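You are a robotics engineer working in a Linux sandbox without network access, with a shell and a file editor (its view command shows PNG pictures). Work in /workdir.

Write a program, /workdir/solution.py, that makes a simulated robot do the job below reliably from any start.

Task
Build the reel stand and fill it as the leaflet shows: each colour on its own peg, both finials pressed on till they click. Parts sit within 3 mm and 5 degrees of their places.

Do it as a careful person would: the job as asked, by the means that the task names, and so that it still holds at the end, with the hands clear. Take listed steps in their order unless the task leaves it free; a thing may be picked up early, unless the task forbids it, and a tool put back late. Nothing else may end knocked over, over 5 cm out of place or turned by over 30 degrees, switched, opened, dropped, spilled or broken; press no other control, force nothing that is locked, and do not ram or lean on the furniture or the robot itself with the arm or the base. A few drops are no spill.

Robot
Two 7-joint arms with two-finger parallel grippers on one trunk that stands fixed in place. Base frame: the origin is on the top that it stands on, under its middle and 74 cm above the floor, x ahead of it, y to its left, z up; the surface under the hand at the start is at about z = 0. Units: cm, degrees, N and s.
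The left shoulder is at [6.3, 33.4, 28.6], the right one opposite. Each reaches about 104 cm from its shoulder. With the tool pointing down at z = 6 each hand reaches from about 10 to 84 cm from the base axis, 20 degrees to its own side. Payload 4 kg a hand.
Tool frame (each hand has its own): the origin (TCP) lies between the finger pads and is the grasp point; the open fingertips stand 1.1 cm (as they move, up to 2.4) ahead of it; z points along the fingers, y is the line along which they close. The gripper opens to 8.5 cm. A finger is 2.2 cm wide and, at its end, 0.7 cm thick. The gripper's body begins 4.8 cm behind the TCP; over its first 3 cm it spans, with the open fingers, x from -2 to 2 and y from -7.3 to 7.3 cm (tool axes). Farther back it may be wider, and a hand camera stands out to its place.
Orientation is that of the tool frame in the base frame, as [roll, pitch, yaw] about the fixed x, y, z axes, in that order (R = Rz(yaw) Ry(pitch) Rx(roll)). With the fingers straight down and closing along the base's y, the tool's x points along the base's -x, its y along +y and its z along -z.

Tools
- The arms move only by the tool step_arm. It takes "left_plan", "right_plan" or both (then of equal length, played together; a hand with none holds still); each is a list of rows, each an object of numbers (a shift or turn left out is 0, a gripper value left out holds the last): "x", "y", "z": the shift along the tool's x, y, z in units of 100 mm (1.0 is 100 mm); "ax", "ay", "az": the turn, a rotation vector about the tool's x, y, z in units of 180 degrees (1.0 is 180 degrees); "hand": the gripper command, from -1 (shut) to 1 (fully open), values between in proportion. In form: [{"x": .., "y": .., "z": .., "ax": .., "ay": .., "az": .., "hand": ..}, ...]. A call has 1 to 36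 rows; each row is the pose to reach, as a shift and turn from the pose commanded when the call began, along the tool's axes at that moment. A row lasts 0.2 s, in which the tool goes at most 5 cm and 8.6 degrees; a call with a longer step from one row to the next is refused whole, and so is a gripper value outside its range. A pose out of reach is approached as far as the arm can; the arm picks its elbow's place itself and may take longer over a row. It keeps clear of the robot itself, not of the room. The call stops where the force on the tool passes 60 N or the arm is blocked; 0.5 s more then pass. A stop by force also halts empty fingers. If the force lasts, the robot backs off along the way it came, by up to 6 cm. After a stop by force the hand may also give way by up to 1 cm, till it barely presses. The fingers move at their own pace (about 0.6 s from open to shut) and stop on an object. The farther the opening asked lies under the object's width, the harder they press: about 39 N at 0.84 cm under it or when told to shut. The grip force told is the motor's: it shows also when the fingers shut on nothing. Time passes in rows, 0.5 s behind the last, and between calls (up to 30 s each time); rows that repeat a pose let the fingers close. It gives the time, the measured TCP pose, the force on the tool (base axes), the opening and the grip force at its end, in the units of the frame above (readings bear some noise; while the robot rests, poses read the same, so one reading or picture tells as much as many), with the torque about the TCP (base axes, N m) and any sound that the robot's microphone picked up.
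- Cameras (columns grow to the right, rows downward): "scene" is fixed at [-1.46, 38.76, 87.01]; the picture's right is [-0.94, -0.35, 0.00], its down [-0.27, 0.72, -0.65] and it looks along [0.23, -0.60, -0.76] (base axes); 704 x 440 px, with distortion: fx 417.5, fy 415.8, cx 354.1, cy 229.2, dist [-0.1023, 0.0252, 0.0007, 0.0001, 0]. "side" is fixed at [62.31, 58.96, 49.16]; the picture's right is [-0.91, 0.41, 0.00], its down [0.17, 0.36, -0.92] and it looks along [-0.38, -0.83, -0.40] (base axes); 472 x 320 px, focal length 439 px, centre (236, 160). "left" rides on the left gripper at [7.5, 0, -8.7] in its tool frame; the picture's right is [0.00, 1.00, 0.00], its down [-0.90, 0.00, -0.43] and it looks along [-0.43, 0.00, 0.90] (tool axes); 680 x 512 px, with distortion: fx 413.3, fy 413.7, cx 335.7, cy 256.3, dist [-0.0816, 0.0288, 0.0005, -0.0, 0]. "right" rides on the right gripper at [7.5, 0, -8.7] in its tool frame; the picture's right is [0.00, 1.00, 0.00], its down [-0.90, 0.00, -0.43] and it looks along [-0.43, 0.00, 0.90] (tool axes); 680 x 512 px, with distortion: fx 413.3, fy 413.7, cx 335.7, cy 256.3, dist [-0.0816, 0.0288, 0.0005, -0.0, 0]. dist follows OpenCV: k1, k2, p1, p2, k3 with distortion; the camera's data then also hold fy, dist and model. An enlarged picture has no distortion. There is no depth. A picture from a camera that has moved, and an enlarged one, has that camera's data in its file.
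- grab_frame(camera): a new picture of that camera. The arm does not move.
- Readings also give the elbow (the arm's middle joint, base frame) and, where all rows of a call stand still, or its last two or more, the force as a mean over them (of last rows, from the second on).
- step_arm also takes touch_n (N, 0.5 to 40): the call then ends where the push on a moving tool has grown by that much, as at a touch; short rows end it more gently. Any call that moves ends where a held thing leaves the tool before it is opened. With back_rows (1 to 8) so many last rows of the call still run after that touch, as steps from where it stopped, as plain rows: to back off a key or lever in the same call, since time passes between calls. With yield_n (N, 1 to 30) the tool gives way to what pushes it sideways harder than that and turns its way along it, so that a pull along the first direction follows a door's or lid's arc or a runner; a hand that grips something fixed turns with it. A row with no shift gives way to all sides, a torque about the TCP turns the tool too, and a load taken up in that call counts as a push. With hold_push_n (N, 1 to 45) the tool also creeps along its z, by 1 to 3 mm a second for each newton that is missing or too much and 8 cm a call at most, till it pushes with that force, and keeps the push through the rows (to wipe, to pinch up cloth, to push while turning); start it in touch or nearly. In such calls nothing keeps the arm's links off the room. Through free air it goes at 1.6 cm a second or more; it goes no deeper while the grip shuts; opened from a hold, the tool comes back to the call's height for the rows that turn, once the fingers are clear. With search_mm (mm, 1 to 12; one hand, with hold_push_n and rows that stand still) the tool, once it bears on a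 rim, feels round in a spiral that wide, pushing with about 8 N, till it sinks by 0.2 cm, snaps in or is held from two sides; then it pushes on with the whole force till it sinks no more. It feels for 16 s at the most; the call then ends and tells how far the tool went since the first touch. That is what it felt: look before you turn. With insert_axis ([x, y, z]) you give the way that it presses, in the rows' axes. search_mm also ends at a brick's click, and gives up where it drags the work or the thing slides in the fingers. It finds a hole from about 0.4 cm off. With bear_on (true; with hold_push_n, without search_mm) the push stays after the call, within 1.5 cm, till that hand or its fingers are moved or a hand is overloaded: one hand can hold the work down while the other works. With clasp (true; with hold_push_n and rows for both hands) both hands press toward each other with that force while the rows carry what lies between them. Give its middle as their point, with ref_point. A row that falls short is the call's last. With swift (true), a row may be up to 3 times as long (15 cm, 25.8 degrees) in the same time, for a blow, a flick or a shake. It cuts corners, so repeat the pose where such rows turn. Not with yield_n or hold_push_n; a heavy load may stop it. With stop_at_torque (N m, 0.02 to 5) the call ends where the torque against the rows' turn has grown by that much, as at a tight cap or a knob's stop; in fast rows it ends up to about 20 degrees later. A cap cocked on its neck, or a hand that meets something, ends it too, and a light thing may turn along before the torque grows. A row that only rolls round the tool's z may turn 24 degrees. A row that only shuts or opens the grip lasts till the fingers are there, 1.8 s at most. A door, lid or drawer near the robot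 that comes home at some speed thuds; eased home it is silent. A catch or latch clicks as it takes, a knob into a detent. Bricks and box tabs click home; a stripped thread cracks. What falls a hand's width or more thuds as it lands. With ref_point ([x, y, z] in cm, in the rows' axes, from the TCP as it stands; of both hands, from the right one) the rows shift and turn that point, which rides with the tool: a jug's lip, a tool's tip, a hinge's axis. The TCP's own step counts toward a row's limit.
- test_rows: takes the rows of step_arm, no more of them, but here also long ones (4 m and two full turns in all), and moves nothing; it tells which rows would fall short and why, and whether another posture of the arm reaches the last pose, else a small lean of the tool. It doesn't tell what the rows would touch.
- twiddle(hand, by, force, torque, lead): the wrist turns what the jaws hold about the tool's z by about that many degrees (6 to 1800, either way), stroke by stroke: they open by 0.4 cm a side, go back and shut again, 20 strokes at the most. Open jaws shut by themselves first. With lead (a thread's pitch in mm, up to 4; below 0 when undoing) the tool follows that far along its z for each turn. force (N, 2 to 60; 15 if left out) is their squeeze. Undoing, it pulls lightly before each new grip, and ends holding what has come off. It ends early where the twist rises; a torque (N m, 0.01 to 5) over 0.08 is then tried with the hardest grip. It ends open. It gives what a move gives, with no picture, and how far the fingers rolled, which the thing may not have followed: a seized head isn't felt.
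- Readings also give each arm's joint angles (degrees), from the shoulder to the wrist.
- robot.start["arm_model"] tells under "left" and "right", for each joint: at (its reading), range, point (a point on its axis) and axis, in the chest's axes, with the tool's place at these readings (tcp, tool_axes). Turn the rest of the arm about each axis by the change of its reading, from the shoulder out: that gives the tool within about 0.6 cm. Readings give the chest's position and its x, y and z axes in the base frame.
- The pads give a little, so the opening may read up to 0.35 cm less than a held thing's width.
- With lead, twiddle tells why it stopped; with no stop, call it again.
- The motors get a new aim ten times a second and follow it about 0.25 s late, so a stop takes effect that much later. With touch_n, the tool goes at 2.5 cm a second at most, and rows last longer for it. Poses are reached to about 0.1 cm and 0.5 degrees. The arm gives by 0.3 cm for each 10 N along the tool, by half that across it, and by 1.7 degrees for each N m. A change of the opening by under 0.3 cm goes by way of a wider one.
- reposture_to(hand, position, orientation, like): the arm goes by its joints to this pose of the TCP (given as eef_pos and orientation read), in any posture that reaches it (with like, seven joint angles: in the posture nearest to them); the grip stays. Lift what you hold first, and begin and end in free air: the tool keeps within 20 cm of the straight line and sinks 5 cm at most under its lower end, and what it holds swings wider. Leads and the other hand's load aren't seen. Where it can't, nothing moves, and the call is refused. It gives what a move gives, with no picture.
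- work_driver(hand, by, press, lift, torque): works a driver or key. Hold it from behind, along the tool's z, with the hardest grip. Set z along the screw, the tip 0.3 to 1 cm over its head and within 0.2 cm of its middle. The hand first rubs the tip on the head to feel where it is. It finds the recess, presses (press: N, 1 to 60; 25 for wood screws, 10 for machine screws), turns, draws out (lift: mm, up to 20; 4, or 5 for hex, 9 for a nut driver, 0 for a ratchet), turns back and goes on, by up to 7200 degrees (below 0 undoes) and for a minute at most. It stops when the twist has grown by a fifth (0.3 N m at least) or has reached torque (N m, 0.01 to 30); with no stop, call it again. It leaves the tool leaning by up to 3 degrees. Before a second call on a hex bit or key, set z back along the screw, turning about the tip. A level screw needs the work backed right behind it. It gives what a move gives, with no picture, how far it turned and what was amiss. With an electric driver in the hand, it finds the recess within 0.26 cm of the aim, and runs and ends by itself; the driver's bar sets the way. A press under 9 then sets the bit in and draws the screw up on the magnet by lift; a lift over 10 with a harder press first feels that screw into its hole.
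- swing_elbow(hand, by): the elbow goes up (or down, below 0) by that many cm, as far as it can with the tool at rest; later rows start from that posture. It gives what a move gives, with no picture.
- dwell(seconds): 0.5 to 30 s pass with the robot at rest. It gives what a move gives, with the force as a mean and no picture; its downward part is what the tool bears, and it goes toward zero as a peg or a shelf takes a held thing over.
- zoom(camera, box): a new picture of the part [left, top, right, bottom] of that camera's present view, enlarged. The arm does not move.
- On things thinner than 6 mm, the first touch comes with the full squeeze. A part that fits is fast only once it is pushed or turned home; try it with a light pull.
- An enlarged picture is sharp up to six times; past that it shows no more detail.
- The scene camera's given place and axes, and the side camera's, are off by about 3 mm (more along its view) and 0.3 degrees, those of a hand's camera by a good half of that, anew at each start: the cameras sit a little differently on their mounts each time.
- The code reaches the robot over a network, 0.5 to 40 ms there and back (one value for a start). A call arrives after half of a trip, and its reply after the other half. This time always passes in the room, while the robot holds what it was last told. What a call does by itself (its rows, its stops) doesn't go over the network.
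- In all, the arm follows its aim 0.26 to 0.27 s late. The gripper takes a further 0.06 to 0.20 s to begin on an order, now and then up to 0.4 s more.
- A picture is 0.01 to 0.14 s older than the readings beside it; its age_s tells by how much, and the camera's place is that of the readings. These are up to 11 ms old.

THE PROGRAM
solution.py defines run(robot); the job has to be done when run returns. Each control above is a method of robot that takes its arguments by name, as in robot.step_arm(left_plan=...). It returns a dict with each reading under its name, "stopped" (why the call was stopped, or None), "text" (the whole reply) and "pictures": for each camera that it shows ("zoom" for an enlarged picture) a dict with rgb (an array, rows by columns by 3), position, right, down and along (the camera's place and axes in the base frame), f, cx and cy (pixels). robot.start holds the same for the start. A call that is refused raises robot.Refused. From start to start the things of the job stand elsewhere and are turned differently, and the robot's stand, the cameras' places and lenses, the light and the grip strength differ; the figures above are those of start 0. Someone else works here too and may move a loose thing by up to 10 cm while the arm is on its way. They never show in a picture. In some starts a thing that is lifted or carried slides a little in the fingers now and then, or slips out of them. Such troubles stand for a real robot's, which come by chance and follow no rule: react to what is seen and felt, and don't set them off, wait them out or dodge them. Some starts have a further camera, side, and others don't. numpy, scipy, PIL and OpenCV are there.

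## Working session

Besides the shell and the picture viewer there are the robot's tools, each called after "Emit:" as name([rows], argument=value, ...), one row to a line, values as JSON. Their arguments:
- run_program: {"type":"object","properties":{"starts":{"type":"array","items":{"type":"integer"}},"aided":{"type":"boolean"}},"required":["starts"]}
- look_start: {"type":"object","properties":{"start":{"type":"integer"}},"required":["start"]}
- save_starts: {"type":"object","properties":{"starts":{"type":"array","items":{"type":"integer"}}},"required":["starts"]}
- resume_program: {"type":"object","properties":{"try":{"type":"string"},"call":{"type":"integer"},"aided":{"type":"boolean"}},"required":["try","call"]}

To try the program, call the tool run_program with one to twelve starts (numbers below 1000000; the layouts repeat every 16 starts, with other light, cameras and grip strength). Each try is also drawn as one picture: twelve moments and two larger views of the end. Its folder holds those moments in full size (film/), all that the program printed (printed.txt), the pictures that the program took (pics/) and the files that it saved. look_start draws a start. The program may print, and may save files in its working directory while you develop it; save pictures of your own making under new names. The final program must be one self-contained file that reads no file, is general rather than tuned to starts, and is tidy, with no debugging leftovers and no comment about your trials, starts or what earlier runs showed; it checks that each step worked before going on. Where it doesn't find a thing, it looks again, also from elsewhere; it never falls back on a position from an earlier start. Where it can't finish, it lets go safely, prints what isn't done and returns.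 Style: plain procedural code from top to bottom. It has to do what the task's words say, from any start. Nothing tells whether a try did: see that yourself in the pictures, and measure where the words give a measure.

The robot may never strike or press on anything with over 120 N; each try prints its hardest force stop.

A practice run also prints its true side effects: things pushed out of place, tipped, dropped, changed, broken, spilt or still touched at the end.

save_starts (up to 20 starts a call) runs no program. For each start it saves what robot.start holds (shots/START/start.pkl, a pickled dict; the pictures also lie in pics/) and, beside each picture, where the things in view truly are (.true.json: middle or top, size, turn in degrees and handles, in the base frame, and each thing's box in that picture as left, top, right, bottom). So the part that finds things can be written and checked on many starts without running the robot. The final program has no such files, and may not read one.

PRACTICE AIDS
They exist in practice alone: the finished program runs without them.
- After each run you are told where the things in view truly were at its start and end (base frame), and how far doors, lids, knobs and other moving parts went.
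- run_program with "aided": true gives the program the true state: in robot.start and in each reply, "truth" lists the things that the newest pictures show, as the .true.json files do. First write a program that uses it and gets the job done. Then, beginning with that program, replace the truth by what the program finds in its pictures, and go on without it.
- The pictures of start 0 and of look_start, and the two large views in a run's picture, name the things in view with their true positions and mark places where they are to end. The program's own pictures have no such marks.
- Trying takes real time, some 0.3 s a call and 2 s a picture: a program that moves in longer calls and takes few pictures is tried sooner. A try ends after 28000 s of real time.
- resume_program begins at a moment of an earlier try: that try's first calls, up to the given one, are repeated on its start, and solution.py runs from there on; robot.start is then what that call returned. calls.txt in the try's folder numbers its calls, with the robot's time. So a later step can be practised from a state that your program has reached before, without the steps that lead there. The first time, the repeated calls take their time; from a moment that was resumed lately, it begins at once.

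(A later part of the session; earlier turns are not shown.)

```bash
cd /workdir && cat src/50* src/60*
```

```text
# ------------------------------------------------------------------------------------------ looking around

LOOKOUT_HEIGHT = 38.0


def stand_pose():
    return THINGS[0]["pose"]


def park(robot, hand):
    """Takes this arm up and away from the stand."""
    arm = ARMS[hand]
    if arm["parked"]:
        return
    poses = np.array([tool_pose(carry(shift(*shoulder(hand)[:2]) @ turn(z=swing), [30, 0, 43]), swing + spin)
                      for swing in range(-80, 81, 10) for spin in (0, 90, -90)])
    merits = np.linalg.norm(poses[:, :2, 3] - [45, stand_pose()[1, 3]], axis=1) + SIDES[hand] * poses[:, 1, 3]
    free = clearance(hand, poses, arm["opening"], load_balls(hand)) > 3
    arm["parked"] = travel(robot, hand, poses[free][np.argsort(-merits[free], kind="stable")][:9])


def go(robot, hand, goals, opening=None):
    """Travels to one of the goals, once the other arm has made way."""
    park(robot, OTHER[hand])
    ARMS[hand]["parked"] = False
    return travel(robot, hand, goals, opening)


def lookouts(hand, points, weights, heading, earlier):
    """Poses high over the table from which this hand's camera sees these points, each with its merit."""
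    middle, foot = np.average(points, 0, weights), shoulder(hand)[:2]
    poses, merits = [], []
    for spin in range(-180, 180, 30):
        for pitch in (10, -5, 25):
            pose = tool_pose((0, 0, LOOKOUT_HEIGHT), heading + spin, pitch)
            camera = pose @ MOUNT
            spot = (middle - on_level(camera[:3, 3], camera[:3, :3] @ [0, -0.15, 1], 0))[:2] - foot
            pose[:2, 3] = foot + unit(spot) * np.clip(np.linalg.norm(spot), 28, 58)
            poses.append(pose)
            apart = min([gap_between(pose @ MOUNT, view["camera"]) for view in earlier] + [20])
            merits.append(apart / 40 - abs(spin) / 400 - abs(pitch - 10) / 200)
    poses = np.array(poses)
    free = (joint_room(hand, poses) > 3) & (poses[:, 0, 3] < 55)
    free[free] = clearance(hand, poses[free], ARMS[hand]["opening"], load_balls(hand), [OTHER[hand]]) > 3
    rated = []
    for pose, merit in zip(poses[free], np.array(merits)[free]):
        view = dict(WORLD["first"][hand], camera=pose @ MOUNT, tool=pose, other_arm=np.zeros((0, 4)))
        rated.append((merit + np.average(well_seen(view, points), weights=weights), hand, pose))
    return rated


def well_seen(view, points):
    return in_sight(view, points, bodies() + WORLD["walls"]) & (unit(points - view["camera"][:3, 3])[:, 2] < -0.72)


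def look_over(robot, hands, points, heading, weights=None, earlier=()):
    """A view of these points from above, apart from earlier ones, with the camera toward about this heading.

    None if there is no way.
    """
    rated = sorted((lookout for hand in hands for lookout in lookouts(hand, points, weights, heading, earlier)),
                   key=lambda lookout: -lookout[0])
    for hand in dict.fromkeys(hand for _, hand, _ in rated):
        poses = [pose for _, owner, pose in rated if owner == hand]
        if go(robot, hand, poses[:6], FULL_OPENING if ARMS[hand]["holds"] is None else None):
            return look(robot, hand)
    return None


def patch(x, y, half, z=3.0):
    """Points on a square, a little above the table."""
    steps = np.arange(-half, half + 0.1, 3)
    return np.array([[x + i, y + j, z] for i in steps for j in steps])


def search(robot, things, near, views):
    """Looks for these lost things patch by patch, first where the views haven't shown the table near this point.

    Once the work has begun, a thing may have fallen and upset others: then all of a patch is checked from three sides.
    """
    table = patch(near[0], near[1], 72)
    table = table[(table[:, 0] > -6) & (table[:, 0] < 72)]
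    for pose, solids in WORLD["walls"] + [(np.eye(4), TRUNK)] + bodies():
        table = table[distance_to(pose, solids, table) > 0.5]
    begun, kinds = THINGS[0]["state"] == "placed", dict.fromkeys(thing["kind"] for thing in things)
    weights = np.exp(-np.linalg.norm(table[:, :2] - near[:2], axis=1) / 14)
    for view in views:
        weights[well_seen(view, table)] *= 0.05
    for count in range(6):
        close = np.linalg.norm(table[::7, None] - table, axis=2) < 16
        chosen, fresh = close[(close @ weights).argmax()], []
        for heading in (90, -30, -150):
            if all(thing["state"] != "lost" for thing in things):
                return
            view = look_over(robot, ARMS, table[chosen], heading + 40 * count, weights[chosen], fresh)
            if view is not None:
                fresh.append(view)
                views.append(view)
                for some in () if begun else ([view], views):
                    claim(some, kinds)
        if begun and fresh:
            see_stand(min(fresh, key=lambda view: gap_between(view["camera"], stand_pose())))
            see_things(fresh, THINGS[2:], np.average(table[chosen], 0, weights[chosen]))
        weights[chosen] *= 0.4
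        for view in fresh:
            weights[well_seen(view, table)] *= 0.5


def survey(robot):
    """Finds the parts, the leaflet and the walls, and calibrates the cameras. False if there is no base."""
    views = list(WORLD["first"].values())
    find_walls(views)
    for hand, arm in ARMS.items():
        for _ in range(int(np.abs(postures(hand, arm["aim"][None])[0][0] - arm["joints"]).max() // 15) + 1):
            settle(robot, hand, aimed_pose(hand), 15)
    search(robot, THINGS[:1], stand_pose()[:3, 3], views)
    if THINGS[0]["state"] == "lost":
        return False
    x, y = stand_pose()[:2, 3]
    for hand, ahead, aside, heading in (("left", 5, 12, 0), ("left", 5, 8, 90), ("left", 5, 32, 90), ("left", 0, 12, -90),
                                        ("right", 8, -10, 90), ("right", 8, -36, 90), ("right", 12, -20, 0),
                                        ("right", 5, -12, -100)):
        view = look_over(robot, [hand], patch(x + ahead, y + aside, 12, 8), heading)
        if view is not None:
            views.append(view)
            find_walls(views)
    calibrate(views, THINGS[:1])
    WORLD["walls"] = []
    claim(views, ["leaflet", "cheek", "rail"])
    calibrate(views, THINGS[:1] + [thing for thing in THINGS[2:] if thing["state"] == "loose"])
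    claim(views)
    find_walls(views)
    search(robot, THINGS, stand_pose()[:3, 3], views)
    left_end = WORLD["left_end"] = max(carry(pose, solids[:, :3])[:, 1].max() for pose, solids in bodies())
    WORLD["unknown"] = [(np.eye(4), np.array([box(-20, 80, left_end + 18, left_end + 90, 0, 34)])),
                        (np.eye(4), np.array([box(53, 80, left_end + 5, left_end + 20, 0, 27)]))]
    return True
# ------------------------------------------------------------------------------------------ choosing grasps

HOVER = 9.0
# The ways in which a part can rest on the table. From each, one move can turn it into an earlier one.
RESTS = {kind: [resting(kind, attitude) for attitude in [np.eye(4)] + attitudes] for kind, attitudes in
         {"cheek": [turn(y=90), turn(y=-90)], "rail": [turn(x=90)], "bar": [turn(y=90), turn(x=90)],
          "reel": [turn(y=90)], "finial": [turn(y=83.6)]}.items()}
# Grips on a part in one of its rests: the rest's number, the pads' middle (x, y) from the part's origin, the height of
# their lowest corner, how far they reach past their middle, the camera's sides, the width, and how much it is avoided.
ALONG, ACROSS = (0, 180), (-90, 90)
GRIPS = {
    "cheek": [(0, 0, -0.3, 2.0, 1.5, [-90], 1.8, 0), (0, 0, 0, 3.0, 1.0, [-90], 1.8, 0.1),
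              (0, 0, 2.7, 5.2, 1.1, [-90], 1.8, 0.15), (0, 0, POST_Y, 10.8, 1.3, [-90], 1.8, 0.4),
              (0, 0, POST_Y, 10.8, 1.3, ALONG, 2.0, 0.6)]
    + [(rest, side * x, y, 0.15, 0.5, sides, width, cost) for rest, side in ((1, 1), (2, -1)) for x, y, sides, width, cost in
       ((9.8, POST_Y, ALONG, 2.0, 1.0), (11.8, POST_Y, ALONG, 2.0, 1.1), (2.55, -2.7, ACROSS, 5.1, 1.3))],
    "rail": [(0, x, 0, 0.2, 0.5, [0], 3.6, cost) for x, cost in ((3, 0), (0, 0.2), (-3, 0.5), (8, 1.0), (-8, 1.2))]
    + [(0, x, 0, 1.5, 1.1, [90], 5.15, 0.8 + abs(x) / 15) for x in (0, 4.6, -4.6)]
    + [(1, x, -2.9, 0.3, 1.0, ACROSS, 5.15, 0.8 + abs(x) / 15) for x in (0, 4.6, -4.6)]
    + [(1, x, -0.6, 2.0, 0.8, ALONG, 1.2, 1.1 + abs(x) / 15) for x in (0, 4.6, -4.6, 9, -9)],
    "bar": [(0, 4.6, 0, 0.4, 0.9, [0], 1.8, 0), (0, 7, 0, 0.4, 0.9, [0], 1.8, 0.4), (0, 4.6, 0, 1.2, 0.5, [0], 1.8, 0.5)]
    + [(0, x, 0, 0.3, 0.6, [0], 1.8, 0.9 + abs(x) / 30) for x in (0, -5, 9.5, -9.5)]
    + [(2, x, -1.1, 0.15, 0.5, ALONG, 2.2, 1.0 + abs(x) / 30) for x in (0, 5, -5, 9.5, -9.5)],
    "reel": [(0, 0, 0, 2.0, 1.2, [0], 2.9, 0), (0, 0, 0, 2.8, 0.8, [0], 2.9, 0.2), (1, 2.2, 0, 0.25, 1.0, [0], 2.9, 0.5),
             (1, 3.2, 0, 0.5, 0.7, ALONG, 2.9, 0.6), (1, 2.2, 0, 0.8, 0.7, [90], 4.4, 0.9)],
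    "finial": [(0, 0, 0, 0.5, 1.2, [0], 2.16, 0), (0, 0, 0, 1.3, 0.5, [0], 2.16, 0.6), (1, 1.8, 0, 0.05, 0.5, ALONG, 2.16, 0.8)],
}
PITCHES = (0, 12, -12, 24, -24, 36, -36, 48, -48, 60, -60)
BEST_HOLD = 1.7


def grasps_of(kind):
    """The tool's poses in a part's frame, each with its cost and its width, the cheapest first."""
    found = []
    for number, x, y, low, reach, sides, width, cost in GRIPS[kind]:
        hand, rest = np.vstack([finger_balls(width + 1), HAND_BALLS]), RESTS[kind][number]
        for heading, pitch in ((heading, pitch) for heading in sides for pitch in PITCHES):
            height = low + reach * np.cos(np.radians(pitch)) + 1.1 * abs(np.sin(np.radians(pitch)))
            pads = tool_pose((x + rest[0, 3], y + rest[1, 3], height), heading, pitch)
            pose = inverse(rest) @ pads @ shift(z=reach - fingertip(width))
            if (distance_to(np.eye(4), SOLIDS[kind], carry(pose, hand[:, :3])) - hand[:, 3]).min() > 0.3:
                found.append((cost + abs(pitch) / 120 + (pitch < 0) * 0.05, width, pose))
    return sorted(found, key=lambda grasp: grasp[0])


GRASPS = {kind: grasps_of(kind) for kind in GRIPS}


def gaps_above(hand, poses, opening, thing, place):
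    """For each pose on the part at this place, the hand's least clearance there and on its way up."""
    chain = np.array([backed_off(pose, height) for pose in poses for height in (0, 1.2, 2.5, 4.5, 6.5, HOVER)])
    gaps = clearance(hand, chain, opening, but=[thing, OTHER[hand]])
    if thing["kind"] not in ROUND:
        balls = np.vstack([finger_balls(opening + 0.5), HAND_BALLS])
        points = balls[:, :3] @ chain[:, :3, :3].swapaxes(1, 2) + chain[:, None, :3, 3]
        gaps[(distance_to(place, SOLIDS[thing["kind"]], points) - balls[:, 3]).min(1) < 0.05] = -1
    return gaps.reshape(len(poses), -1).min(1)


def best_hold(hand, place, grasp, opening, thing):
    """The merit and the twin of the best way to hold a part at this place; the merit is negative if there is none."""
    twins = TWINS[thing["kind"]]
    poses = place @ twins @ grasp
    able = (poses[:, 2, 2] < -0.45) & (np.abs(poses[:, 2, 1]) < 0.72)
    able[able] = joint_room(hand, poses[able]) > 0
    if not able.any():
        return -1, None
    twins, poses = twins[able], poses[able]
    hovers = np.array([backed_off(pose, HOVER) for pose in poses])
    rooms, gaps = np.minimum(joint_room(hand, poses), joint_room(hand, hovers)), gaps_above(hand, poses, opening, thing, place)
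    shown = unhidden(poses[0, :3, 3], (hovers @ MOUNT)[:, :3, 3], bodies([thing]) + [(np.eye(4), TRUNK)], 0.5)
    merits = (2 * np.minimum(gaps, 0.5) + 0.02 * np.minimum(gaps, 3) + 0.3 * shown + 0.05 * np.minimum(rooms, 6)
              + 0.001 * rooms - np.abs(postures(hand, poses)[0][:, 6]) / 3000) * (1 - np.abs(poses[:, 2, 1]) / 2)
    merits[(gaps < 0.05) | (rooms < 0)] = -1
    return merits.max(), twins[merits.argmax()]


def plan_move(thing, start, goal, holds):
    """The best hand and grasp to take a part from one place to another, or None. Holds already rated are kept in holds."""
    best = {"merit": -np.inf}
    for number, (cost, width, grasp) in enumerate(GRASPS[thing["kind"]]):
        for hand in ARMS:
            merit, twins = 2 * BEST_HOLD - 2 * cost - 0.5 * ARMS[hand]["parked"], []
            for place, opening in ((start, width + 0.7), (goal, width + 0.5)):
                if merit > best["merit"] and (hand, number) not in thing["failed"]:
                    key = (place.tobytes(), hand, number, opening)
                    if key not in holds:
                        holds[key] = best_hold(hand, place, grasp, opening, thing)
                    merit += holds[key][0] - BEST_HOLD if holds[key][0] > 0 else -np.inf
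                    twins.append(holds[key][1])
            if len(twins) == 2 and merit > best["merit"]:
                best = {"hand": hand, "width": width, "grasp": grasp, "take_twin": twins[0], "give_twin": twins[1],
                        "merit": merit, "key": (hand, number)}
    return best if "hand" in best else None


def free_spots(thing, rest, near, count):
    """So many poses for a part in this rest on free places of the table, the more the nearer to this point."""
    balls = BALLS[thing["kind"]]
    spots = patch(near[0], near[1], 45, 0)
    spots = spots[(spots[:, 0] > 12) & (spots[:, 0] < 62) & (spots[:, 1] < WORLD["left_end"])]
    turns = [turn(z=yaw) @ rest for yaw in ([0] if thing["kind"] in ROUND and upright(rest) else range(0, 360, 45))]
    poses = np.array([shift(*spot) @ one for spot in spots[np.argsort(np.linalg.norm(spots[:, :2] - near[:2], axis=1))]
                      for one in turns])
    points = balls[:, :3] @ poses[:, :3, :3].swapaxes(1, 2) + poses[:, None, :3, 3]
    for pose, solids in obstacles([thing]) + [(shift(y=WORLD["left_end"] + 8), np.array([box(-99, 99, 0, 99, -9, 99)]))]:
        free = (distance_to(pose, solids, points) - balls[:, 3]).min(1) > 3
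        poses, points = poses[free], points[free]
    return poses[np.unique((np.linspace(0, 1, count, False) ** 2 * len(poses)).astype(int))[:len(poses)]]


def plan_stopover(thing, goal):
    """A spot on the table that brings a part a move nearer to its goal, and the plan to put it there."""
    start, rests, holds = thing["pose"], RESTS[thing["kind"]], {}
    best_merit, best = -np.inf, (None, None)
    for number, rest in enumerate(rests[:1] if upright(start) else rests):
        for rank, spot in enumerate(free_spots(thing, rest, start[:3, 3], 50)):
            plan = plan_move(thing, start, spot, holds)
            merit = -np.inf if plan is None else plan["merit"] - rank / 60 - number
            if merit + 2 * BEST_HOLD <= best_merit:
                continue
            nexts = [shift(*spot[:2, 3]) @ turn(z=yaw) @ earlier for earlier in rests[:number] for yaw in (0, 90, 180, 270)]
            onward = next(filter(None, (plan_move(thing, spot, place, holds) for place in nexts or [goal])), {"merit": -9})
            if merit + onward["merit"] > best_merit:
                best_merit, best = merit + onward["merit"], (spot, plan)
        if best_merit > (-5 if number else -np.inf):
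            break
    return best


def widest_opening(hand, pose, width, thing):
    for extra in (2.4, 1.6, 1.0, 0.7):
        if gaps_above(hand, [pose], width + extra, thing, thing["pose"])[0] > extra / 4:
            break
    return width + extra
```

```bash
cd /workdir && cat src/70* src/80* dev/wrap.py dev/build.py
```

```text
# ------------------------------------------------------------------------------------------ taking and placing

# How far over its seat each part first meets what it goes onto, and how far off it a part may seem that is home.
ENTRIES = {"cheek": BASE_TOP - SLOT_FLOOR, "rail": PIN_LENGTH, "reel": PEG_TOP - RAIL_TOP, "bar": PIN_TOP - POST_TOP,
           "finial": PIN_TOP - POST_TOP - BAR_TOP}
LEEWAYS = {"cheek": 0.42, "rail": 0.4, "reel": 0.8, "bar": 0.4, "finial": 1.0}
# A cheek goes into its slot heel first: its height over the rim, its shift along the slot, and its tilt.
CHEEK_ENTRY = ((0.45, -0.25, -2), (-0.1, -0.25, -2), (-0.1, 0.1, -2), (-0.35, 0.06, 0))


def rise(robot, hand, height, pace=2.0, **options):
    return glide(robot, hand, shift(z=height) @ aimed_pose(hand), pace, **options)


def take(robot, thing, plan):
    """Looks at a part from close by, grips it and lifts it. False if the plan has to be made anew."""
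    hand, width, arm = plan["hand"], plan["width"], ARMS[plan["hand"]]
    grasp = plan["take_twin"] @ plan["grasp"]
    planned = thing["pose"] @ grasp
    clear_of_top = carry(thing["pose"], BALLS[thing["kind"]][:, :3])[:, 2].max() + 5 - planned[2, 3]
    if not go(robot, hand, [backed_off(planned, height) for height in (max(HOVER, clear_of_top), HOVER)], width + 2.4):
        thing["failed"].append(plan["key"])
        return False
    see_things([look(robot, hand)], [thing])
    pose = thing["pose"] @ grasp
    if (thing["state"] != "loose" or np.abs(carry(pose, HAND_BALLS[:, :3]) - carry(planned, HAND_BALLS[:, :3])).max() > 1
            or gaps_above(hand, [pose], width + 0.7, thing, thing["pose"])[0] < 0):
        return False
    above = backed_off(pose, gap_between(aimed_pose(hand), planned))
    follow(robot, hand, paced([aimed_pose(hand), above], 0.5) + [above], widest_opening(hand, pose, width, thing))
    if not glide(robot, hand, backed_off(pose, 0.3), 1.0, touch_n=5)["stopped"]:
        settle(robot, hand, pose)
        set_opening(robot, hand, 0)
        if -0.6 < arm["opening"] - width < 0.2:
            back = inverse(hand_pose(hand))
            thing.update(state="held", clicked=False, in_hand=back @ thing["pose"] @ plan["take_twin"],
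                         footing=back @ shift(*thing["pose"][:3, 3]))
            arm["holds"] = thing
            rise(robot, hand, 5)
            return True
        set_opening(robot, hand, max(arm["opening"], width) + 0.8)
    thing["failed"].append(plan["key"])
    glide(robot, hand, above)
    see_things([look(robot, hand)], [thing])
    return False


def release(robot, hand, width, state):
    """Lets the held part go where it stands, and lifts the hand off it."""
    arm = ARMS[hand]
    thing, arm["holds"] = arm["holds"], None
    thing.update(state=state, pose=hand_pose(hand) @ thing["in_hand"])
    set_opening(robot, hand, min(widest_opening(hand, hand_pose(hand), width, thing), width + 1.6))
    glide(robot, hand, backed_off(aimed_pose(hand), HOVER))


def set_down(robot, plan, spot):
    """Puts the held part on a free spot of the table. False if there is no way there."""
    hand, thing = plan["hand"], ARMS[plan["hand"]]["holds"]
    place = spot @ plan["give_twin"]
    if not go(robot, hand, [shift(z=5) @ place @ inverse(thing["in_hand"])]):
        return False
    see_load(look(robot, hand))
    settle(robot, hand, shift(z=4) @ place @ inverse(thing["in_hand"]))
    if not rise(robot, hand, -3.4, 1.0, touch_n=3)["stopped"]:
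        rise(robot, hand, -1.4, 0.2, touch_n=3)
    release(robot, hand, plan["width"], "loose")
    thing.update(pose=spot, failed=[])
    see_things([look(robot, hand)], [thing])
    return True


def put_away(robot, plan):
    """Puts the held part on the nearest free spot, or else on whatever is under it."""
    hand, thing = plan["hand"], ARMS[plan["hand"]]["holds"]
    for rest in RESTS[thing["kind"]]:
        for spot in free_spots(thing, rest, hand_pose(hand)[:3, 3], 60):
            merit, twin = best_hold(hand, spot, inverse(thing["in_hand"]), plan["width"] + 1.6, thing)
            if merit > 0.8 and set_down(robot, dict(plan, give_twin=twin), spot):
                return
    rise(robot, hand, -hand_pose(hand)[2, 3], 0.5, touch_n=3)
    release(robot, hand, plan["width"], "lost")


def seat_pose(step):
    """Where a step's part belongs, by where the parts that carry it were last seen."""
    places = [under["thing"]["pose"] @ inverse(under["seat"]) @ step["seat"] for under in step["on"]]
    left, right = carry(places[0], [-SLOT_X, 0, 0]), carry(places[-1], [SLOT_X, 0, 0])
    return shift(*(left + right) / 2) @ turn(z=bearing(*(right - left)[:2]))


def over_seat(step, plan, height, lean=np.eye(4)):
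    """The tool's pose that holds the part this high over its seat, and off it by the lean."""
    return (shift(z=height) @ seat_pose(step) @ lean @ plan["give_twin"]
            @ inverse(ARMS[plan["hand"]]["holds"]["in_hand"]))


def heights_left(step, plan):
    """How far the held part stands over its seat, where that is least and where it is most."""
    points = BALLS[step["kind"]][:, :3]
    held = hand_pose(plan["hand"]) @ ARMS[plan["hand"]]["holds"]["in_hand"]
    heights = (carry(held, points) - carry(seat_pose(step) @ plan["give_twin"], points))[:, 2]
    return heights.min(), heights.max()


def feel_for_hole(robot, hand):
    """Bears lightly straight down and feels around till the held part sinks."""
    pose = aimed_pose(hand)
    follow(robot, hand, [pose] * 8, hold_push_n=8, search_mm=3, insert_axis=(-pose[2, :3]).tolist())
    ARMS[hand]["aim"] = ARMS[hand]["reading"]


def lower_home(robot, step, plan, attempt):
    """Lowers the held part from just over its seat, harder where it sticks. True if it goes home."""
    hand, kind, entry = plan["hand"], step["kind"], ENTRIES[step["kind"]]
    thing, may_feel = ARMS[hand]["holds"], kind in ROUND or attempt > 1
    for height, along, tilt in CHEEK_ENTRY if kind == "cheek" else ((0.15, 0, 0), (-0.2, 0, 0)):
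        lean = shift(y=along + 0.12 * (attempt % 3) * (along > 0)) @ turn(x=tilt)
        settle(robot, hand, over_seat(step, plan, entry + height, lean))
    for force in (7, 14, 22, 30) if kind == "finial" else (4, 8, 14):
        rise(robot, hand, -heights_left(step, plan)[0] - 0.3 - force / 33, 0.25, touch_n=force)
        seen, (least, most) = see_load(look(robot, hand)), heights_left(step, plan)
        dbg("left", least, most, thing["clicked"])
        if thing["clicked"] if kind == "finial" else seen and most < 0.4:
            return True
        on_rim = least > entry - 0.45
        if not seen or most - least > 0.45 or on_rim and not may_feel:
            return False
        if on_rim:
            feel_for_hole(robot, hand)
            may_feel = False
    return most < 0.2


def insert(robot, step, plan):
    """Carries the held part over its seat and lowers it home. False if that fails."""
    hand, entry = plan["hand"], ENTRIES[step["kind"]]
    hover, carriers = entry + 3 if step["kind"] in ROUND else HOVER, [under["thing"] for under in step["on"]]
    for attempt in range(6):
        if not go(robot, hand, [over_seat(step, plan, hover)]):
            return False
        view = look(robot, hand)
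        if not see_load(view):
            return False
        if not see_stand(view, 0.5, carriers):
            view = look_over(robot, [hand], patch(*stand_pose()[:2, 3], 15), 130 * attempt)
            if view is not None:
                see_stand(view)
        elif gap_between(hand_pose(hand), over_seat(step, plan, hover)) < 0.8:
            glide(robot, hand, over_seat(step, plan, entry + 1.2), 1.5)
            settle(robot, hand, over_seat(step, plan, entry + 0.7))
            view = look(robot, hand)
            if (see_load(view) and see_stand(view, 0.06, carriers)
                    and gap_between(hand_pose(hand), over_seat(step, plan, entry + 0.7)) < 0.8
                    and lower_home(robot, step, plan, attempt)):
                return True
            rise(robot, hand, hover - heights_left(step, plan)[0], 1.0)
    return False


def seated(views, step):
    """Whether the views show the step's part home on its seat."""
    thing, kind, pose = step["thing"], step["kind"], seat_pose(step)
    spread = (0.04, 0.04, 0.5, 2 * (kind == "cheek"), 2 * (kind in ("rail", "bar")), 0)
    motion, doubt, share, count = fit_parts(views, [(kind, pose)], bodies([thing]), pose, spread, (0.5, 0.25, 0.1))
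    points = carry(pose, BALLS[kind][:, :3])
    proud = (carry(motion, points) - points)[:, 2].max()
    dbg("seated", step["name"], (motion @ pose - pose)[:3, 3], turn_of(motion), float(proud), doubt[2:5], float(share), count)
    return share > 0.45 and proud < LEEWAYS[kind]
# ------------------------------------------------------------------------------------------ the job


def begin(reply):
    """Sets up what is known before the first move."""
    THINGS[:] = [{"kind": kind, "state": "lost", "pose": shift(30), "tint": None, "failed": [], "searches": 0,
                  "clicked": False} for kind, count in COUNTS.items() for _ in range(count)]
    for hand in SIDES:
        ARMS[hand] = {"bias": np.zeros(3), "offset": np.zeros(3), "mount": np.eye(4), "holds": None, "parked": False}
    note(reply)
    for arm in ARMS.values():
        arm["aim"] = arm["reading"]
    WORLD.update(walls=[], bounds=[], unknown=[(np.eye(4), np.array([box(15, 80, -150, 150, -50, 29)]))],
                 first={hand: make_view(hand, reply["pictures"][hand]) for hand in SIDES})


def leaflet_steps():
    """The leaflet's steps in their order, each with its seat in the stand's frame and the steps that it rests on."""
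    def step(name, kind, seat, on):
        return {"name": name, "kind": kind, "seat": seat, "on": on, "thing": None, "moves": 0}

    base = dict(step("base", "base", np.eye(4), []), thing=THINGS[0])
    cheeks = [step(f"{side} cheek", "cheek", shift(-sign * SLOT_X, 0, SLOT_FLOOR), [base]) for side, sign in SIDES.items()]
    rails = [step(f"{row} rail", "rail", shift(0, y, SLOT_FLOOR + z), cheeks)
             for row, (y, z) in zip(("top", "middle", "bottom"), STEPS)]
    reels = [step(f"{colour} reel", "reel", rails[i // 4]["seat"] @ shift(PEGS_X[i % 4], 0, RAIL_TOP), [rails[i // 4]])
             for i, colour in enumerate(TINTS)]
    bar = step("top bar", "bar", shift(0, POST_Y, SLOT_FLOOR + POST_TOP), cheeks)
    finials = [step(f"{side} finial", "finial", cheek["seat"] @ shift(0, POST_Y, POST_TOP + BAR_TOP), [cheek])
               for side, cheek in zip(SIDES, cheeks)]
    return cheeks + rails[::-1] + reels + [bar] + finials


def candidates(step):
    """The loose parts that can serve for a step; those that have fallen go before the others."""
    things = things_of(step["kind"], "loose")
    if step["kind"] == "reel":
        reels = [reel for reel in things_of("reel") if reel["tint"] is not None]
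        costs = np.array([[((reel["tint"] - tint) ** 2).sum() for reel in reels] for tint in TINTS.values()])
        things = [reels[j] for i, j in zip(*linear_sum_assignment(costs))
                  if step["name"].startswith(list(TINTS)[i]) and reels[j]["state"] == "loose"]
    return [thing for thing in things if not upright(thing["pose"])] or things


def choose(step, goal):
    """The part that is best taken to this goal, and the plan for it (None if it needs a new grip on the way)."""
    plans = [(thing, plan_move(thing, thing["pose"], goal, {}) if upright(thing["pose"]) else None)
             for thing in candidates(step)]
    return max(plans, key=lambda pair: -99 if pair[1] is None else pair[1]["merit"], default=(None, None))


def choose_front(steps):
    """The base is the same both ways round: its front is the side toward the robot, unless that cramps the arms."""
    options = []
    for pose in (stand_pose(), stand_pose() @ turn(z=180)):
        before = [dict(thing) for thing in THINGS]
        merit = 2 * pose[0, 1]
        for step in steps:
            thing, plan = choose(step, pose @ step["seat"])
            merit += -3 if plan is None else plan["merit"]
            if thing is not None:
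                thing.update(state="placed", pose=pose @ step["seat"])
        for thing, saved in zip(THINGS, before):
            thing.update(saved)
        options.append((merit, pose))
    THINGS[0].update(state="placed", pose=max(options, key=lambda option: option[0])[1])


def neighbours(thing):
    """The loose parts that lie close to this one, the closest first."""
    balls = carried_balls(thing["pose"], BALLS[thing["kind"]])
    gaps = [((distance_to(other["pose"], SOLIDS[other["kind"]], balls[:, :3]) - balls[:, 3]).min(), other)
            for other in THINGS[2:] if other["state"] == "loose" and other is not thing]
    return [other for gap, other in sorted(gaps, key=lambda pair: pair[0]) if gap < 2.8]


def rearrange(robot, thing, goal):
    """Puts a part where it can be gripped better, or else moves away one that hems it in. False if neither can be done."""
    for one in [thing] + neighbours(thing):
        spot, plan = plan_stopover(one, goal if one is thing else one["pose"])
        if plan is not None:
            dbg("STEP", "shift", one["kind"], plan["hand"], plan["key"], one["pose"][:3, 3], one["pose"][2, :3], spot[:3, 3], spot[2, :3])
            if take(robot, one, plan) and not set_down(robot, plan, spot):
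                put_away(robot, plan)
            return True
    tried, thing["failed"] = thing["failed"], []
    return bool(tried)


def advance(robot, step):
    """Makes the next move toward having a step's part on its seat. False if there is none to make."""
    for thing in THINGS[2:]:
        if thing["state"] == "lost" and thing["searches"] < (1 if candidates(step) else 2):
            thing["searches"] += 1
            search(robot, [thing], thing["pose"][:3, 3] + 2 * (thing["searches"] - 1), [])
            return True
    seat, kind = seat_pose(step), step["kind"]
    for thing in candidates(step):
        if misfit(kind, thing["pose"], seat) < LEEWAYS[kind] and (thing["clicked"] or kind != "finial"):
            dbg("home", step["name"], float(misfit(kind, thing["pose"], seat)))
            step["thing"] = thing
            thing.update(state="placed", pose=seat)
            return True
    thing, plan = choose(step, seat)
    if plan is None:
        return thing is not None and rearrange(robot, thing, seat)
    dbg("STEP", step["name"], plan["hand"], plan["key"], thing["pose"][:2, 3], None)
    if not take(robot, thing, plan):
        return True
    if not insert(robot, step, plan):
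        put_away(robot, plan)
        thing["failed"].append(plan["key"])
        return True
    release(robot, plan["hand"], plan["width"], "placed")
    step["thing"] = thing
    thing.update(pose=seat_pose(step), clicked=True)
    view = look(robot, plan["hand"])
    if not (see_stand(view) and seated([view], step)):
        thing["state"] = "lost"
    return True


def check_all(robot):
    """Looks at the finished stand from three sides for parts that have left their seats since they were put there."""
    views = []
    for heading in (90, -30, -150):
        view = look_over(robot, ARMS, patch(*stand_pose()[:2, 3], 9, 15), heading, None, views)
        if view is not None and see_stand(view):
            views.append(view)
    if len(views) > 1:
        see_things(views, [], stand_pose()[:3, 3])


def undone(steps):
    """The steps whose parts aren't on their seats, or no longer are."""
    for step in steps:
        if step["thing"] is not None and step["thing"]["state"] != "placed":
            step["thing"] = None
    return [step for step in steps if step["thing"] is None]


def build(robot, steps):
    """Works on the first step that isn't done, till there is none or it gets no further."""
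    while undone(steps):
        step = undone(steps)[0]
        step["moves"] += 1
        try:
            if step["moves"] > 25 or not advance(robot, step):
                return
        except Slipped as slip:
            hand = slip.args[0]
            print(f"A part slipped out of the {hand} hand at the step: {step['name']}.")
            set_opening(robot, hand, 2.0)
            glide(robot, hand, backed_off(aimed_pose(hand), 12), 1.5)


def run(robot):
    begin(robot.start)
    steps = leaflet_steps()
    if survey(robot):
        choose_front(steps)
        build(robot, steps)
    if not undone(steps):
        check_all(robot)
        build(robot, steps)
    for hand in ARMS:
        park(robot, hand)
    left = ", ".join(step["name"] for step in undone(steps))
    print(f"Not done: {left}." if left else "The reel stand is built and filled.")


# ---- practice wrapper (not part of the final program)
import pickle as _pickle, time as _time, sys as _sys
_run = run
class _Rec:
    def __init__(s, robot):
        s.r = robot; s.start = robot.start; s.Refused = robot.Refused; s.n = 0
        s.f = open('log.pkl', 'wb'); s.t = open('trace.txt', 'w'); s.put('start', {}, robot.start)
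    def put(s, name, kw, r):
        q = r
        if isinstance(r, dict):
            q = dict(r); q['pictures'] = {c: dict(p, rgb=cv2.imencode('.png', p['rgb'])[1]) for c, p in r['pictures'].items()}
        _pickle.dump((name, kw, q), s.f); s.f.flush()
    def __getattr__(s, name):
        def call(**kw):
            s.n += 1
            who = '/'.join(_sys._getframe(i).f_code.co_name for i in (3, 2, 1))
            try: r = getattr(s.r, name)(**kw)
            except s.r.Refused as e:
                s.put(name, kw, str(e)); s.t.write('%d %s %s REFUSED %s\n' % (s.n, who, name, e)); raise
            s.put(name, kw, r)
            if name == 'grab_frame': _snap()
            h = kw.get('hand') or kw.get('camera') or ('left' if 'left_plan' in kw else 'right' if 'right_plan' in kw else s.__dict__.get('h', 'left')); s.h = h
            if 'time' in r:
                extra = [l for l in r['text'].split('\n') if not l.startswith(('left', 'right', 'chest', 'time'))]
                s.t.write('%d t%.0f %s %s p%s F%s w%.2f g%.0f J%s %s %s\n' % (s.n, r['time'], who, h[0], r[h+'_eef_pos'], r[h+'_wrist_force'], r[h+'_grip_width'], r[h+'_grip_force'], [round(v) for v in r[h+'_joint angles']], r['stopped'] or '', extra or ''))
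            else: s.t.write('%d %s %s %s\n' % (s.n, who, name, h[0]))
            s.t.flush()
            return r
        return call
def run(robot):
    global _REC
    np.set_printoptions(precision=2, suppress=True, linewidth=200)
    _REC = _Rec(robot); t = _time.time(); c = _time.process_time()
    try: _run(_REC)
    finally: print('real %.0f s, cpu %.0f s' % (_time.time()-t, _time.process_time()-c))
def dbg(*a):
    if a[0] == 'STEP': _snap('step')
    _REC.t.write('   # ' + ' '.join('%.2f' % v if isinstance(v, float) else str(v) for v in a) + '\n'); _REC.t.flush()
def _snap(tag=''):
    f = _sys._getframe(); loc = {}
    while f:
        for k in ('steps', 'step', 'plan'):
            if k in f.f_locals and k not in loc: loc[k] = f.f_locals[k]
        f = f.f_back
    W = dict(WORLD, first={h: dict(v, rgb=None, edges=None) for h, v in WORLD['first'].items()})
    with open('states.pkl', 'ab') as o: _pickle.dump((_REC.n, tag, THINGS, ARMS, W, loc), o)
"""build.py [final | extra.py]: src/*.py -> core.py and solution.py"""
import glob,sys,re
src='\n\n\n'.join(open(f).read().strip('\n') for f in sorted(glob.glob('/workdir/src/*.py')))+'\n'
open('/workdir/dev/core.py','w').write(src+"\ndef dbg(*a):\n    if VERBOSE: print('  #',*['%.2f' % v if isinstance(v, float) else v for v in a])\nVERBOSE=True\n")
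if sys.argv[1:]==['final']:
    src=re.sub(r'^ *dbg\(.*\n','',src,flags=re.M)
else:
    src+=''.join(open(f).read() for f in sys.argv[1:])+open('/workdir/dev/wrap.py').read()
compile(src,'solution.py','exec')
open('/workdir/solution.py','w').write(src)
```

```bash
cd /workdir/dev && cat sv.py logs.py t33.py t34.py st.py pv.py ed.py tr.py both.sh; du -sh ../runs; df -h /workdir | tail -1
```

```text
from logs import *
import core
from core import *
import time
np.set_printoptions(precision=2,suppress=True,linewidth=200)
def load(n, run=None, with_start=True):
    L=read(run or survey_run(n)); st=dec(L[0][2]); begin(st)
    views=[make_view(h,st['pictures'][h]) for h in SIDES] if with_start else []
    truth={t['name']:t for t in st.get('truth',[])}
    for nm,kw,r in L[1:]:
        if not isinstance(r,dict): continue
        if 'time' in r and 'left_eef_pos' in r: note(r)
        for t in r.get('truth') or []: truth[t['name']]=t
        if nm=='grab_frame': views.append(make_view(kw['camera'],dec(r)['pictures'][kw['camera']]))
    return views,truth
def draw(view,parts,scale=1,others=()):
    im=cv2.resize(view['rgb'],None,fx=scale,fy=scale,interpolation=cv2.INTER_CUBIC)
    for kind,pose in parts:
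        e=shown_edges(view,kind,pose,[(p,SOLIDS[k]) for k,p in parts if p is not pose]+list(others))
        if not len(e): continue
        px=to_pixels(view,edge_points(e,inverse(view['camera'])@pose)[0])
        for u,v in (px+0.5)*scale-0.5: cv2.circle(im,(int(round(u)),int(round(v))),int(scale>1.6),(0,255,255),-1)
    return im
def all_views(run):
    L=read(run); st=dec(L[0][2]); begin(st); views=[]
    for k,(nm,kw,r) in enumerate(L):
        if not isinstance(r,dict) or k==0: continue
        if 'left_eef_pos' in r: note(r)
        if nm in('grab_frame','zoom'):
            v=make_view(kw['camera'],list(dec(r)['pictures'].values())[0]); v['call']=k; views.append(v)
    return views
def found(n):
    views,truth=load(n)
    th,room,cal=pickle.load(open('/workdir/dev/found%d.pkl'%n,'rb'))
    THINGS[:]=th; WORLD.update(room)
    for h in cal: ARMS[h].update(offset=cal[h][0],mount=cal[h][1])
    for v in views: calibrated(v)
    return views,truth
def states(run):
    f=open('/workdir/runs/%s/states.pkl'%run,'rb'); out={}
    while True:
        try: s=pickle.load(f)
        except EOFError: return out
        out[s[0],s[1]]=pickle.dumps(s[2:])
def restore(L,S,n,tag=''):
    """state just after picture n was taken; gives the view and the callers' step/plan"""
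    th,ar,w,loc=pickle.loads(S[n,tag]); THINGS[:]=th; ARMS.update(ar); WORLD.update(w)
    for v in WORLD['first'].values(): v['rgb']=np.zeros((512,680,3),np.uint8)
    if L[n][0]!='grab_frame': return None,loc
    h=L[n][1]['camera']; view=make_view(h,dec(L[n][2])['pictures'][h]); ARMS[h]['bias']=ARMS[h]['reading'][:3,3]-view['tool'][:3,3]
    return view,loc
def draw_hits(view,kind,pose,others,scale=2.5,gain=3,gamma=.7,pad=14):
    e=shown_edges(view,kind,pose,others); P=inverse(view['camera'])@pose; pt=edge_points(e,P)[0]; px=to_pixels(view,pt); a,nn,st=find_edges(view,e,P,2.5)
    im=cv2.resize((255*(view['rgb']/255.)**gamma).astype(np.uint8),None,fx=scale,fy=scale,interpolation=cv2.INTER_CUBIC)
    for p,q,s in zip(px,a,st):
        A=tuple(np.round((p+.5)*scale-.5).astype(int).tolist()); B=tuple(np.round((p+gain*(q-p)+.5)*scale-.5).astype(int).tolist())
        if s<.5: cv2.circle(im,A,2,(0,0,255),-1)
        else: cv2.line(im,A,B,(0,255,0) if np.linalg.norm(p-q)<1 else (255,0,0),1); cv2.circle(im,A,1,(255,255,0),-1)
    lo=np.maximum((px.min(0)-pad)*scale,0).astype(int); hi=((px.max(0)+pad)*scale).astype(int)
    return im[lo[1]:hi[1],lo[0]:hi[0]]
def row(ims):
    h=max(i.shape[0] for i in ims); return np.hstack([np.pad(i,((0,h-i.shape[0]),(0,4),(0,0))) for i in ims])
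"""helpers to read practice logs"""
import pickle, cv2, numpy as np, glob
def read(run):
    f=open(('/workdir/runs/%s/log.pkl'%run) if not run.startswith('/') else run,'rb'); out=[]
    while True:
        try: name,kw,r=pickle.load(f)
        except EOFError: break
        out.append((name,kw,r))
    return out
def dec(r):
    if not isinstance(r,dict): return r
    q=dict(r); q['pictures']={c:dict(p,rgb=cv2.imdecode(p['rgb'],1)) for c,p in r['pictures'].items()}
    return q
def save(path,rgb): cv2.imwrite(path,np.ascontiguousarray(np.clip(rgb,0,255).astype(np.uint8)[...,::-1]))
def montage(ims,cols,scale=1.0):
    h=max(i.shape[0] for i in ims); w=max(i.shape[1] for i in ims)
    rows=(len(ims)+cols-1)//cols
    M=np.zeros((rows*h,cols*w,3),np.uint8)
    for k,i in enumerate(ims): M[k//cols*h:k//cols*h+i.shape[0],k%cols*w:k%cols*w+i.shape[1]]=i
    return cv2.resize(M,None,fx=scale,fy=scale,interpolation=cv2.INTER_AREA) if scale!=1 else M
def survey_run(n): return ('008_start%d' if n<12 else '009_start%d')%n
"""true in-hand motion vs. estimate"""
from sv import *
import sys
MID={'cheek':8.4,'rail':2.2,'reel':2.2}
for run in sys.argv[1:]:
    L,S=read(run),states(run); last=None; out=[]
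    def flush():
        if out and (max(np.abs(o[1]).max() for o in out)>0.17 or max(o[2] for o in out)>1): print(run[4:],last,*['%d:%s/%d'%(n,np.array2string(d,precision=2).replace('0.','.').replace('  ',' '),t) for n,d,t in out[:5]])
    for (n,tag) in S:
        if tag: continue
        v,loc=restore(L,S,n); th=ARMS[v['hand']]['holds']
        if th is None or th['kind'] not in MID: continue
        key=(loc['step']['name'],round(np.degrees(np.arcsin(loc['plan']['grasp'][2,0]))))
        if key!=last: flush(); out=[]; last=key; first=th['in_hand']
        c=carry(v['tool']@first,[0,0,MID[th['kind']]])
        T=[t for t in L[n][2].get('truth',[]) if t['name'].endswith(th['kind']) and np.linalg.norm(t['centre']-c)<2.5]
        if T:
            if n<200 and run==sys.argv[1] and not out: print(T[0])
            out.append((n,(T[0]['centre']-c)@v['tool'][:3,:3],T[0].get('tilt',0)))
    flush()
"""t34.py run:call ... steady in-hand fit hits"""
from sv import *
import sys
C={}; ims=[]
for a in sys.argv[1:]:
    if ':' in a: run,a=a.split(':')
    if run not in C: C={run:(read(run),states(run))}
    L,S=C[run]; n=int(a)
    while True:
        if (n,'') in S:
            v,loc=restore(L,S,n); th=ARMS[v['hand']]['holds']
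            if th is not None: break
        n+=1
    tool=v['tool']; held=tool@th['in_hand']; k=th['kind']
    m,_,s,c=fit_parts([v],[(k,held)],bodies(),tool@th['footing'],(0.1,0.1,0,0,0,0),(0.4,0.2,0.1,0.05))
    print(run,n,round(float(s),2),c,(inverse(tool)@m@held-th['in_hand'])[:3,3])
    ims.append(draw_hits(v,k,m@held,bodies(),{'reel':2.6,'finial':3.5}.get(k,1.3),gamma=.55))
save('/workdir/view/p.png',montage(ims,4))
"""st.py run... [-a]: one line per STEP (only eventful ones unless -a)"""
import sys,re
ALL='-a' in sys.argv
for run in [a for a in sys.argv[1:] if a[0]!='-']:
    n=0; cur=''; odd=False; out=[]
    def flush():
        if cur and (odd or ALL): out.append(cur)
    for l in open('/workdir/runs/%s/trace.txt'%run):
        m=re.match(r'(\d+) ',l)
        if m: n=int(m.group(1))
        w=l.split(); add=''
        if l.startswith('   # STEP'):
            flush()
            m=re.match(r"   # STEP (\w+) (\w+) (\w+) \('\w+', (\d+)\) (.*)",l); cur='%d %s %s %s%s'%(n,m.group(1),m.group(2)[:3],m.group(3)[0],m.group(4)); odd=m.group(1)=='shift'
            if odd:
                v=[[float(x) for x in g.split()] for g in re.findall(r'\[([^\]]*)\]',m.group(5))]; cur+=' (%.0f,%.0f,%.1f|%.1f,%.1f,%.1f)>(%.0f,%.0f|%.0f)'%(*v[0],*v[1],*v[2][:2],v[3][2])
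            cur+=':'
        elif l.startswith('   # left'):
            odd|=' <' in cur and ' fin ' not in cur; cur+=' <%s %s%s>'%(w[2],w[3],' click' if w[4]=='True' else '')
        elif l.startswith('   # seated'):
            m=re.search(r'\] (-?[\d.]+) \[.*\] ([\d.]+) (\d+)',l); cur+=' S%s/%s/%s'%m.groups(); odd|=float(m.group(1))>0.3 or float(m.group(2))<0.6
        elif 'no way' in l: add=' noway'
        elif 'REFUSED' in l: add=' REFUSED@%d'%n
        elif 'left the tool' in l: add=' SLIP@%d'%n
        elif l.startswith('   # DROP'): add=' DROP@%d'%n
        elif l.startswith('   # SKIP'): add=' SKIP@%d'%n
        elif l.startswith('   # home'): add=' home'+w[-1]
        elif l.startswith('   # nudge'): add=' nudge@%d'%n
        elif 'feel_for' in l: add=' feel'
        elif 'stopped' in l and 'as much as was asked' not in l: add=' STOP@%d'%n
        elif 'take/glide' in l and 'as was asked' in l: add=' taketouch@%d'%n
        elif l.startswith('   # load') and (int(w[-1])>0 or w[-4]=='True'):
            cur+=' L%s/%s%s'%(w[-3],w[-1],'s'*(w[-4]=='True')); odd|=w[-4]=='True'
        elif l.startswith('   # stand') and float(w[-2])<0.6 and ' st0' not in cur[-18:]: add=' st%s/%s@%d'%(w[-2],w[-1],n)
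        elif l.startswith('   # found') and ':' in cur: cur+=' f:%s%s'%(w[2][:3],w[-1])
        elif l.startswith('   # doubtful'): cur+=' ?%s%s'%(w[2][:3],w[-2]); odd|=float(w[-2])<0.5
        elif 'look_over/look' in l and 'grab' in l: add=' o'
        if 'heard' in l and 'snap' not in l: add+=' '+re.search(r'heard: (\w+)',l).group(1)
        if add: cur+=add; odd=True
    flush(); print('==',run); print('\n'.join(re.sub(r'( noway){2,}',lambda m:' noway*%d'%(len(m.group(0))//6),o)[:500] for o in out))
"""pv.py run scale cols call... : montage of the program's pictures"""
import sys
from logs import *
L=read(sys.argv[1]); ims=[]
for k in map(int,sys.argv[4:]):
    while not(isinstance(L[k][2],dict) and L[k][2]['pictures']): k+=1
    im=list(dec(L[k][2])['pictures'].values())[0]['rgb'].copy(); cv2.putText(im,str(k),(5,22),0,0.8,(255,255,0),2); ims.append(im)
save('/workdir/view/p.png',montage(ims,int(sys.argv[3]),float(sys.argv[2])))
import re
def sub(name,old,new,count=1):
    import glob; path=glob.glob('/workdir/src/%s*'%name)[0]
    s=open(path).read(); assert old in s,(path,old); open(path,'w').write(s.replace(old,new,count))
def setdef(new,after=None):
    """replace (or add after another) top-level functions by name"""
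    import glob
    for block in re.split(r'\n\n\n(?=def )',new.strip('\n')):
        name=re.match(r'def (\w+)',block).group(1); done=False
        for target,keep in ((name,False),(after,True)):
            for path in sorted(glob.glob('/workdir/src/*.py')):
                s=open(path).read(); m=re.search(r'^def %s\(.*?(?=\n\n\n|\n*\Z)'%target,s,re.S|re.M)
                if m and not done:
                    open(path,'w').write(s[:m.start()]+(m.group(0)+'\n\n\n' if keep else '')+block+s[m.end():]); done=True
        assert done,name
        after=name
def deldef(name):
    import glob
    for path in sorted(glob.glob('/workdir/src/*.py')):
        s=open(path).read(); t=re.sub(r'^def %s\(.*?(\n\n\n|\n*\Z)'%name,'',s,flags=re.S|re.M)
        if t!=s: open(path,'w').write(t); return
    assert 0,name
"""tr.py run [from [to]] [-c] [-j] : compact trace"""
import sys,re,glob
a=[x for x in sys.argv[1:] if not x.startswith('-')]; only='-c' in sys.argv; J='-j' in sys.argv
lo=int(a[1]) if len(a)>1 else 0; hi=int(a[2]) if len(a)>2 else 1e9; n=0
for l in open('/workdir/runs/%s/trace.txt'%a[0]):
    l=l.rstrip()
    m=re.match(r'(\d+) ',l)
    if m: n=int(m.group(1))
    if not lo<=n<=hi: continue
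    k=re.match(r'(.*) (J\[[^\]]*\]) (.*?) ?(\[[\'"].*)?$',l+' ')
    extra=''
    if k:
        extra=(k.group(4) or k.group(3)).strip()
        extra=re.sub(r'stopped in row \d+ \(\w+ hand\): ','STOP ',extra)
        extra=re.sub(r'; the commanded pose (now lies.*?tool got|is now the measured one)','',extra).replace('STOP the force on the tool changed by as much as was asked','TOUCH')
        extra=re.sub(r"'hardest press[^']*', 'stops so far: \d+'",'',extra).replace('[]','')
        l=k.group(1)+(' '+k.group(2) if J else '')+' '+extra
    if m and ('grab_frame' in l or 'look/call' in l) and not extra: continue
    if m and only and extra in('','["TOUCH"]') and 'REFUSED' not in l: continue
    l=l.replace('/follow','').replace('/call','').replace('do_step/','').replace(', ',' '); l=re.sub(r' +',' ',l).replace('[ ','[').replace(' ]',']')
    print((l if m else '%d'%n+l)[:300])
#!/bin/bash
export OMP_NUM_THREADS=1 OPENBLAS_NUM_THREADS=1
python3 $1 0 1 2 3 4 5 6 7 > /tmp/a 2>&1 & python3 $1 8 9 10 11 12 13 14 15 > /tmp/b 2>&1; wait; cat /tmp/a /tmp/b
1.5G	../runs
/dev/vda        252G  3.1G   79G   4% /
```

```bash
cd /workdir/dev && timeout 550 python3 t33.py 014_start1 014_start2 014_start3 014_start7 2>&1 | cut -c1-260
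```

```text
{'name': 'stepped cheek', 'centre': [15.2, -28.7, 18.4], 'size': [1.8, 17.0, 16.8], 'yaw': 6.0, 'tilt': 0, 'foot_top_z': [10.0, 26.8]}
start1 ('left cheek', -24) 128:[ .03 -.07 -.03]/0 132:[ .27 -.08 .6 ]/0 139:[ .26 -.06 .59]/0
{'name': 'stepped cheek', 'centre': [36.1, -26.5, 18.4], 'size': [1.8, 17.0, 16.8], 'yaw': 6.0, 'tilt': 0, 'foot_top_z': [10.0, 26.8]}
{'name': 'peg rail', 'centre': [26.3, -33.6, 14.8], 'size': [24.0, 3.6, 4.4], 'yaw': 6.0, 'tilt': 0, 'foot_top_z': [12.6, 17.0]}
start2 ('white reel', 0) 673:[ .02 -.03 .02]/0 677:[ .01 -.12 -.01]/10 682:[ .04 -.09 .06]/10 686:[-.07 -.03 .04]/7 693:[-.  -.01 .02]/1
start2 ('brown reel', 24) 782:[-.03 .06 -.03]/0 786:[-.08 .03 -.04]/7 791:[-.05 -.04 -.05]/7 795:[-.08 .06 -.02]/7 798:[-.06 .02 .01]/6
start3 ('bottom rail', 0) 195:[ .01 -.01 .22]/2 199:[ .07 -.08 .17]/0 204:[ .06 -.08 .22]/0
start3 ('top rail', 0) 264:[-.04 -.1  .2 ]/0 268:[-.01 -.  .32]/0 273:[-.03 -.04 .3 ]/0
start3 ('orange reel', 12) 341:[-.18 -.11 -.34]/1 345:[-.23 -.07 -.3 ]/1 350:[-.21 -.01 -.25]/1
start7 ('white reel', 0) 591:[ .03 -.04 -.01]/0 595:[-.03 .03 -. ]/0 600:[.01 .01 .05]/3 604:[ .06 -.06 .09]/2
```

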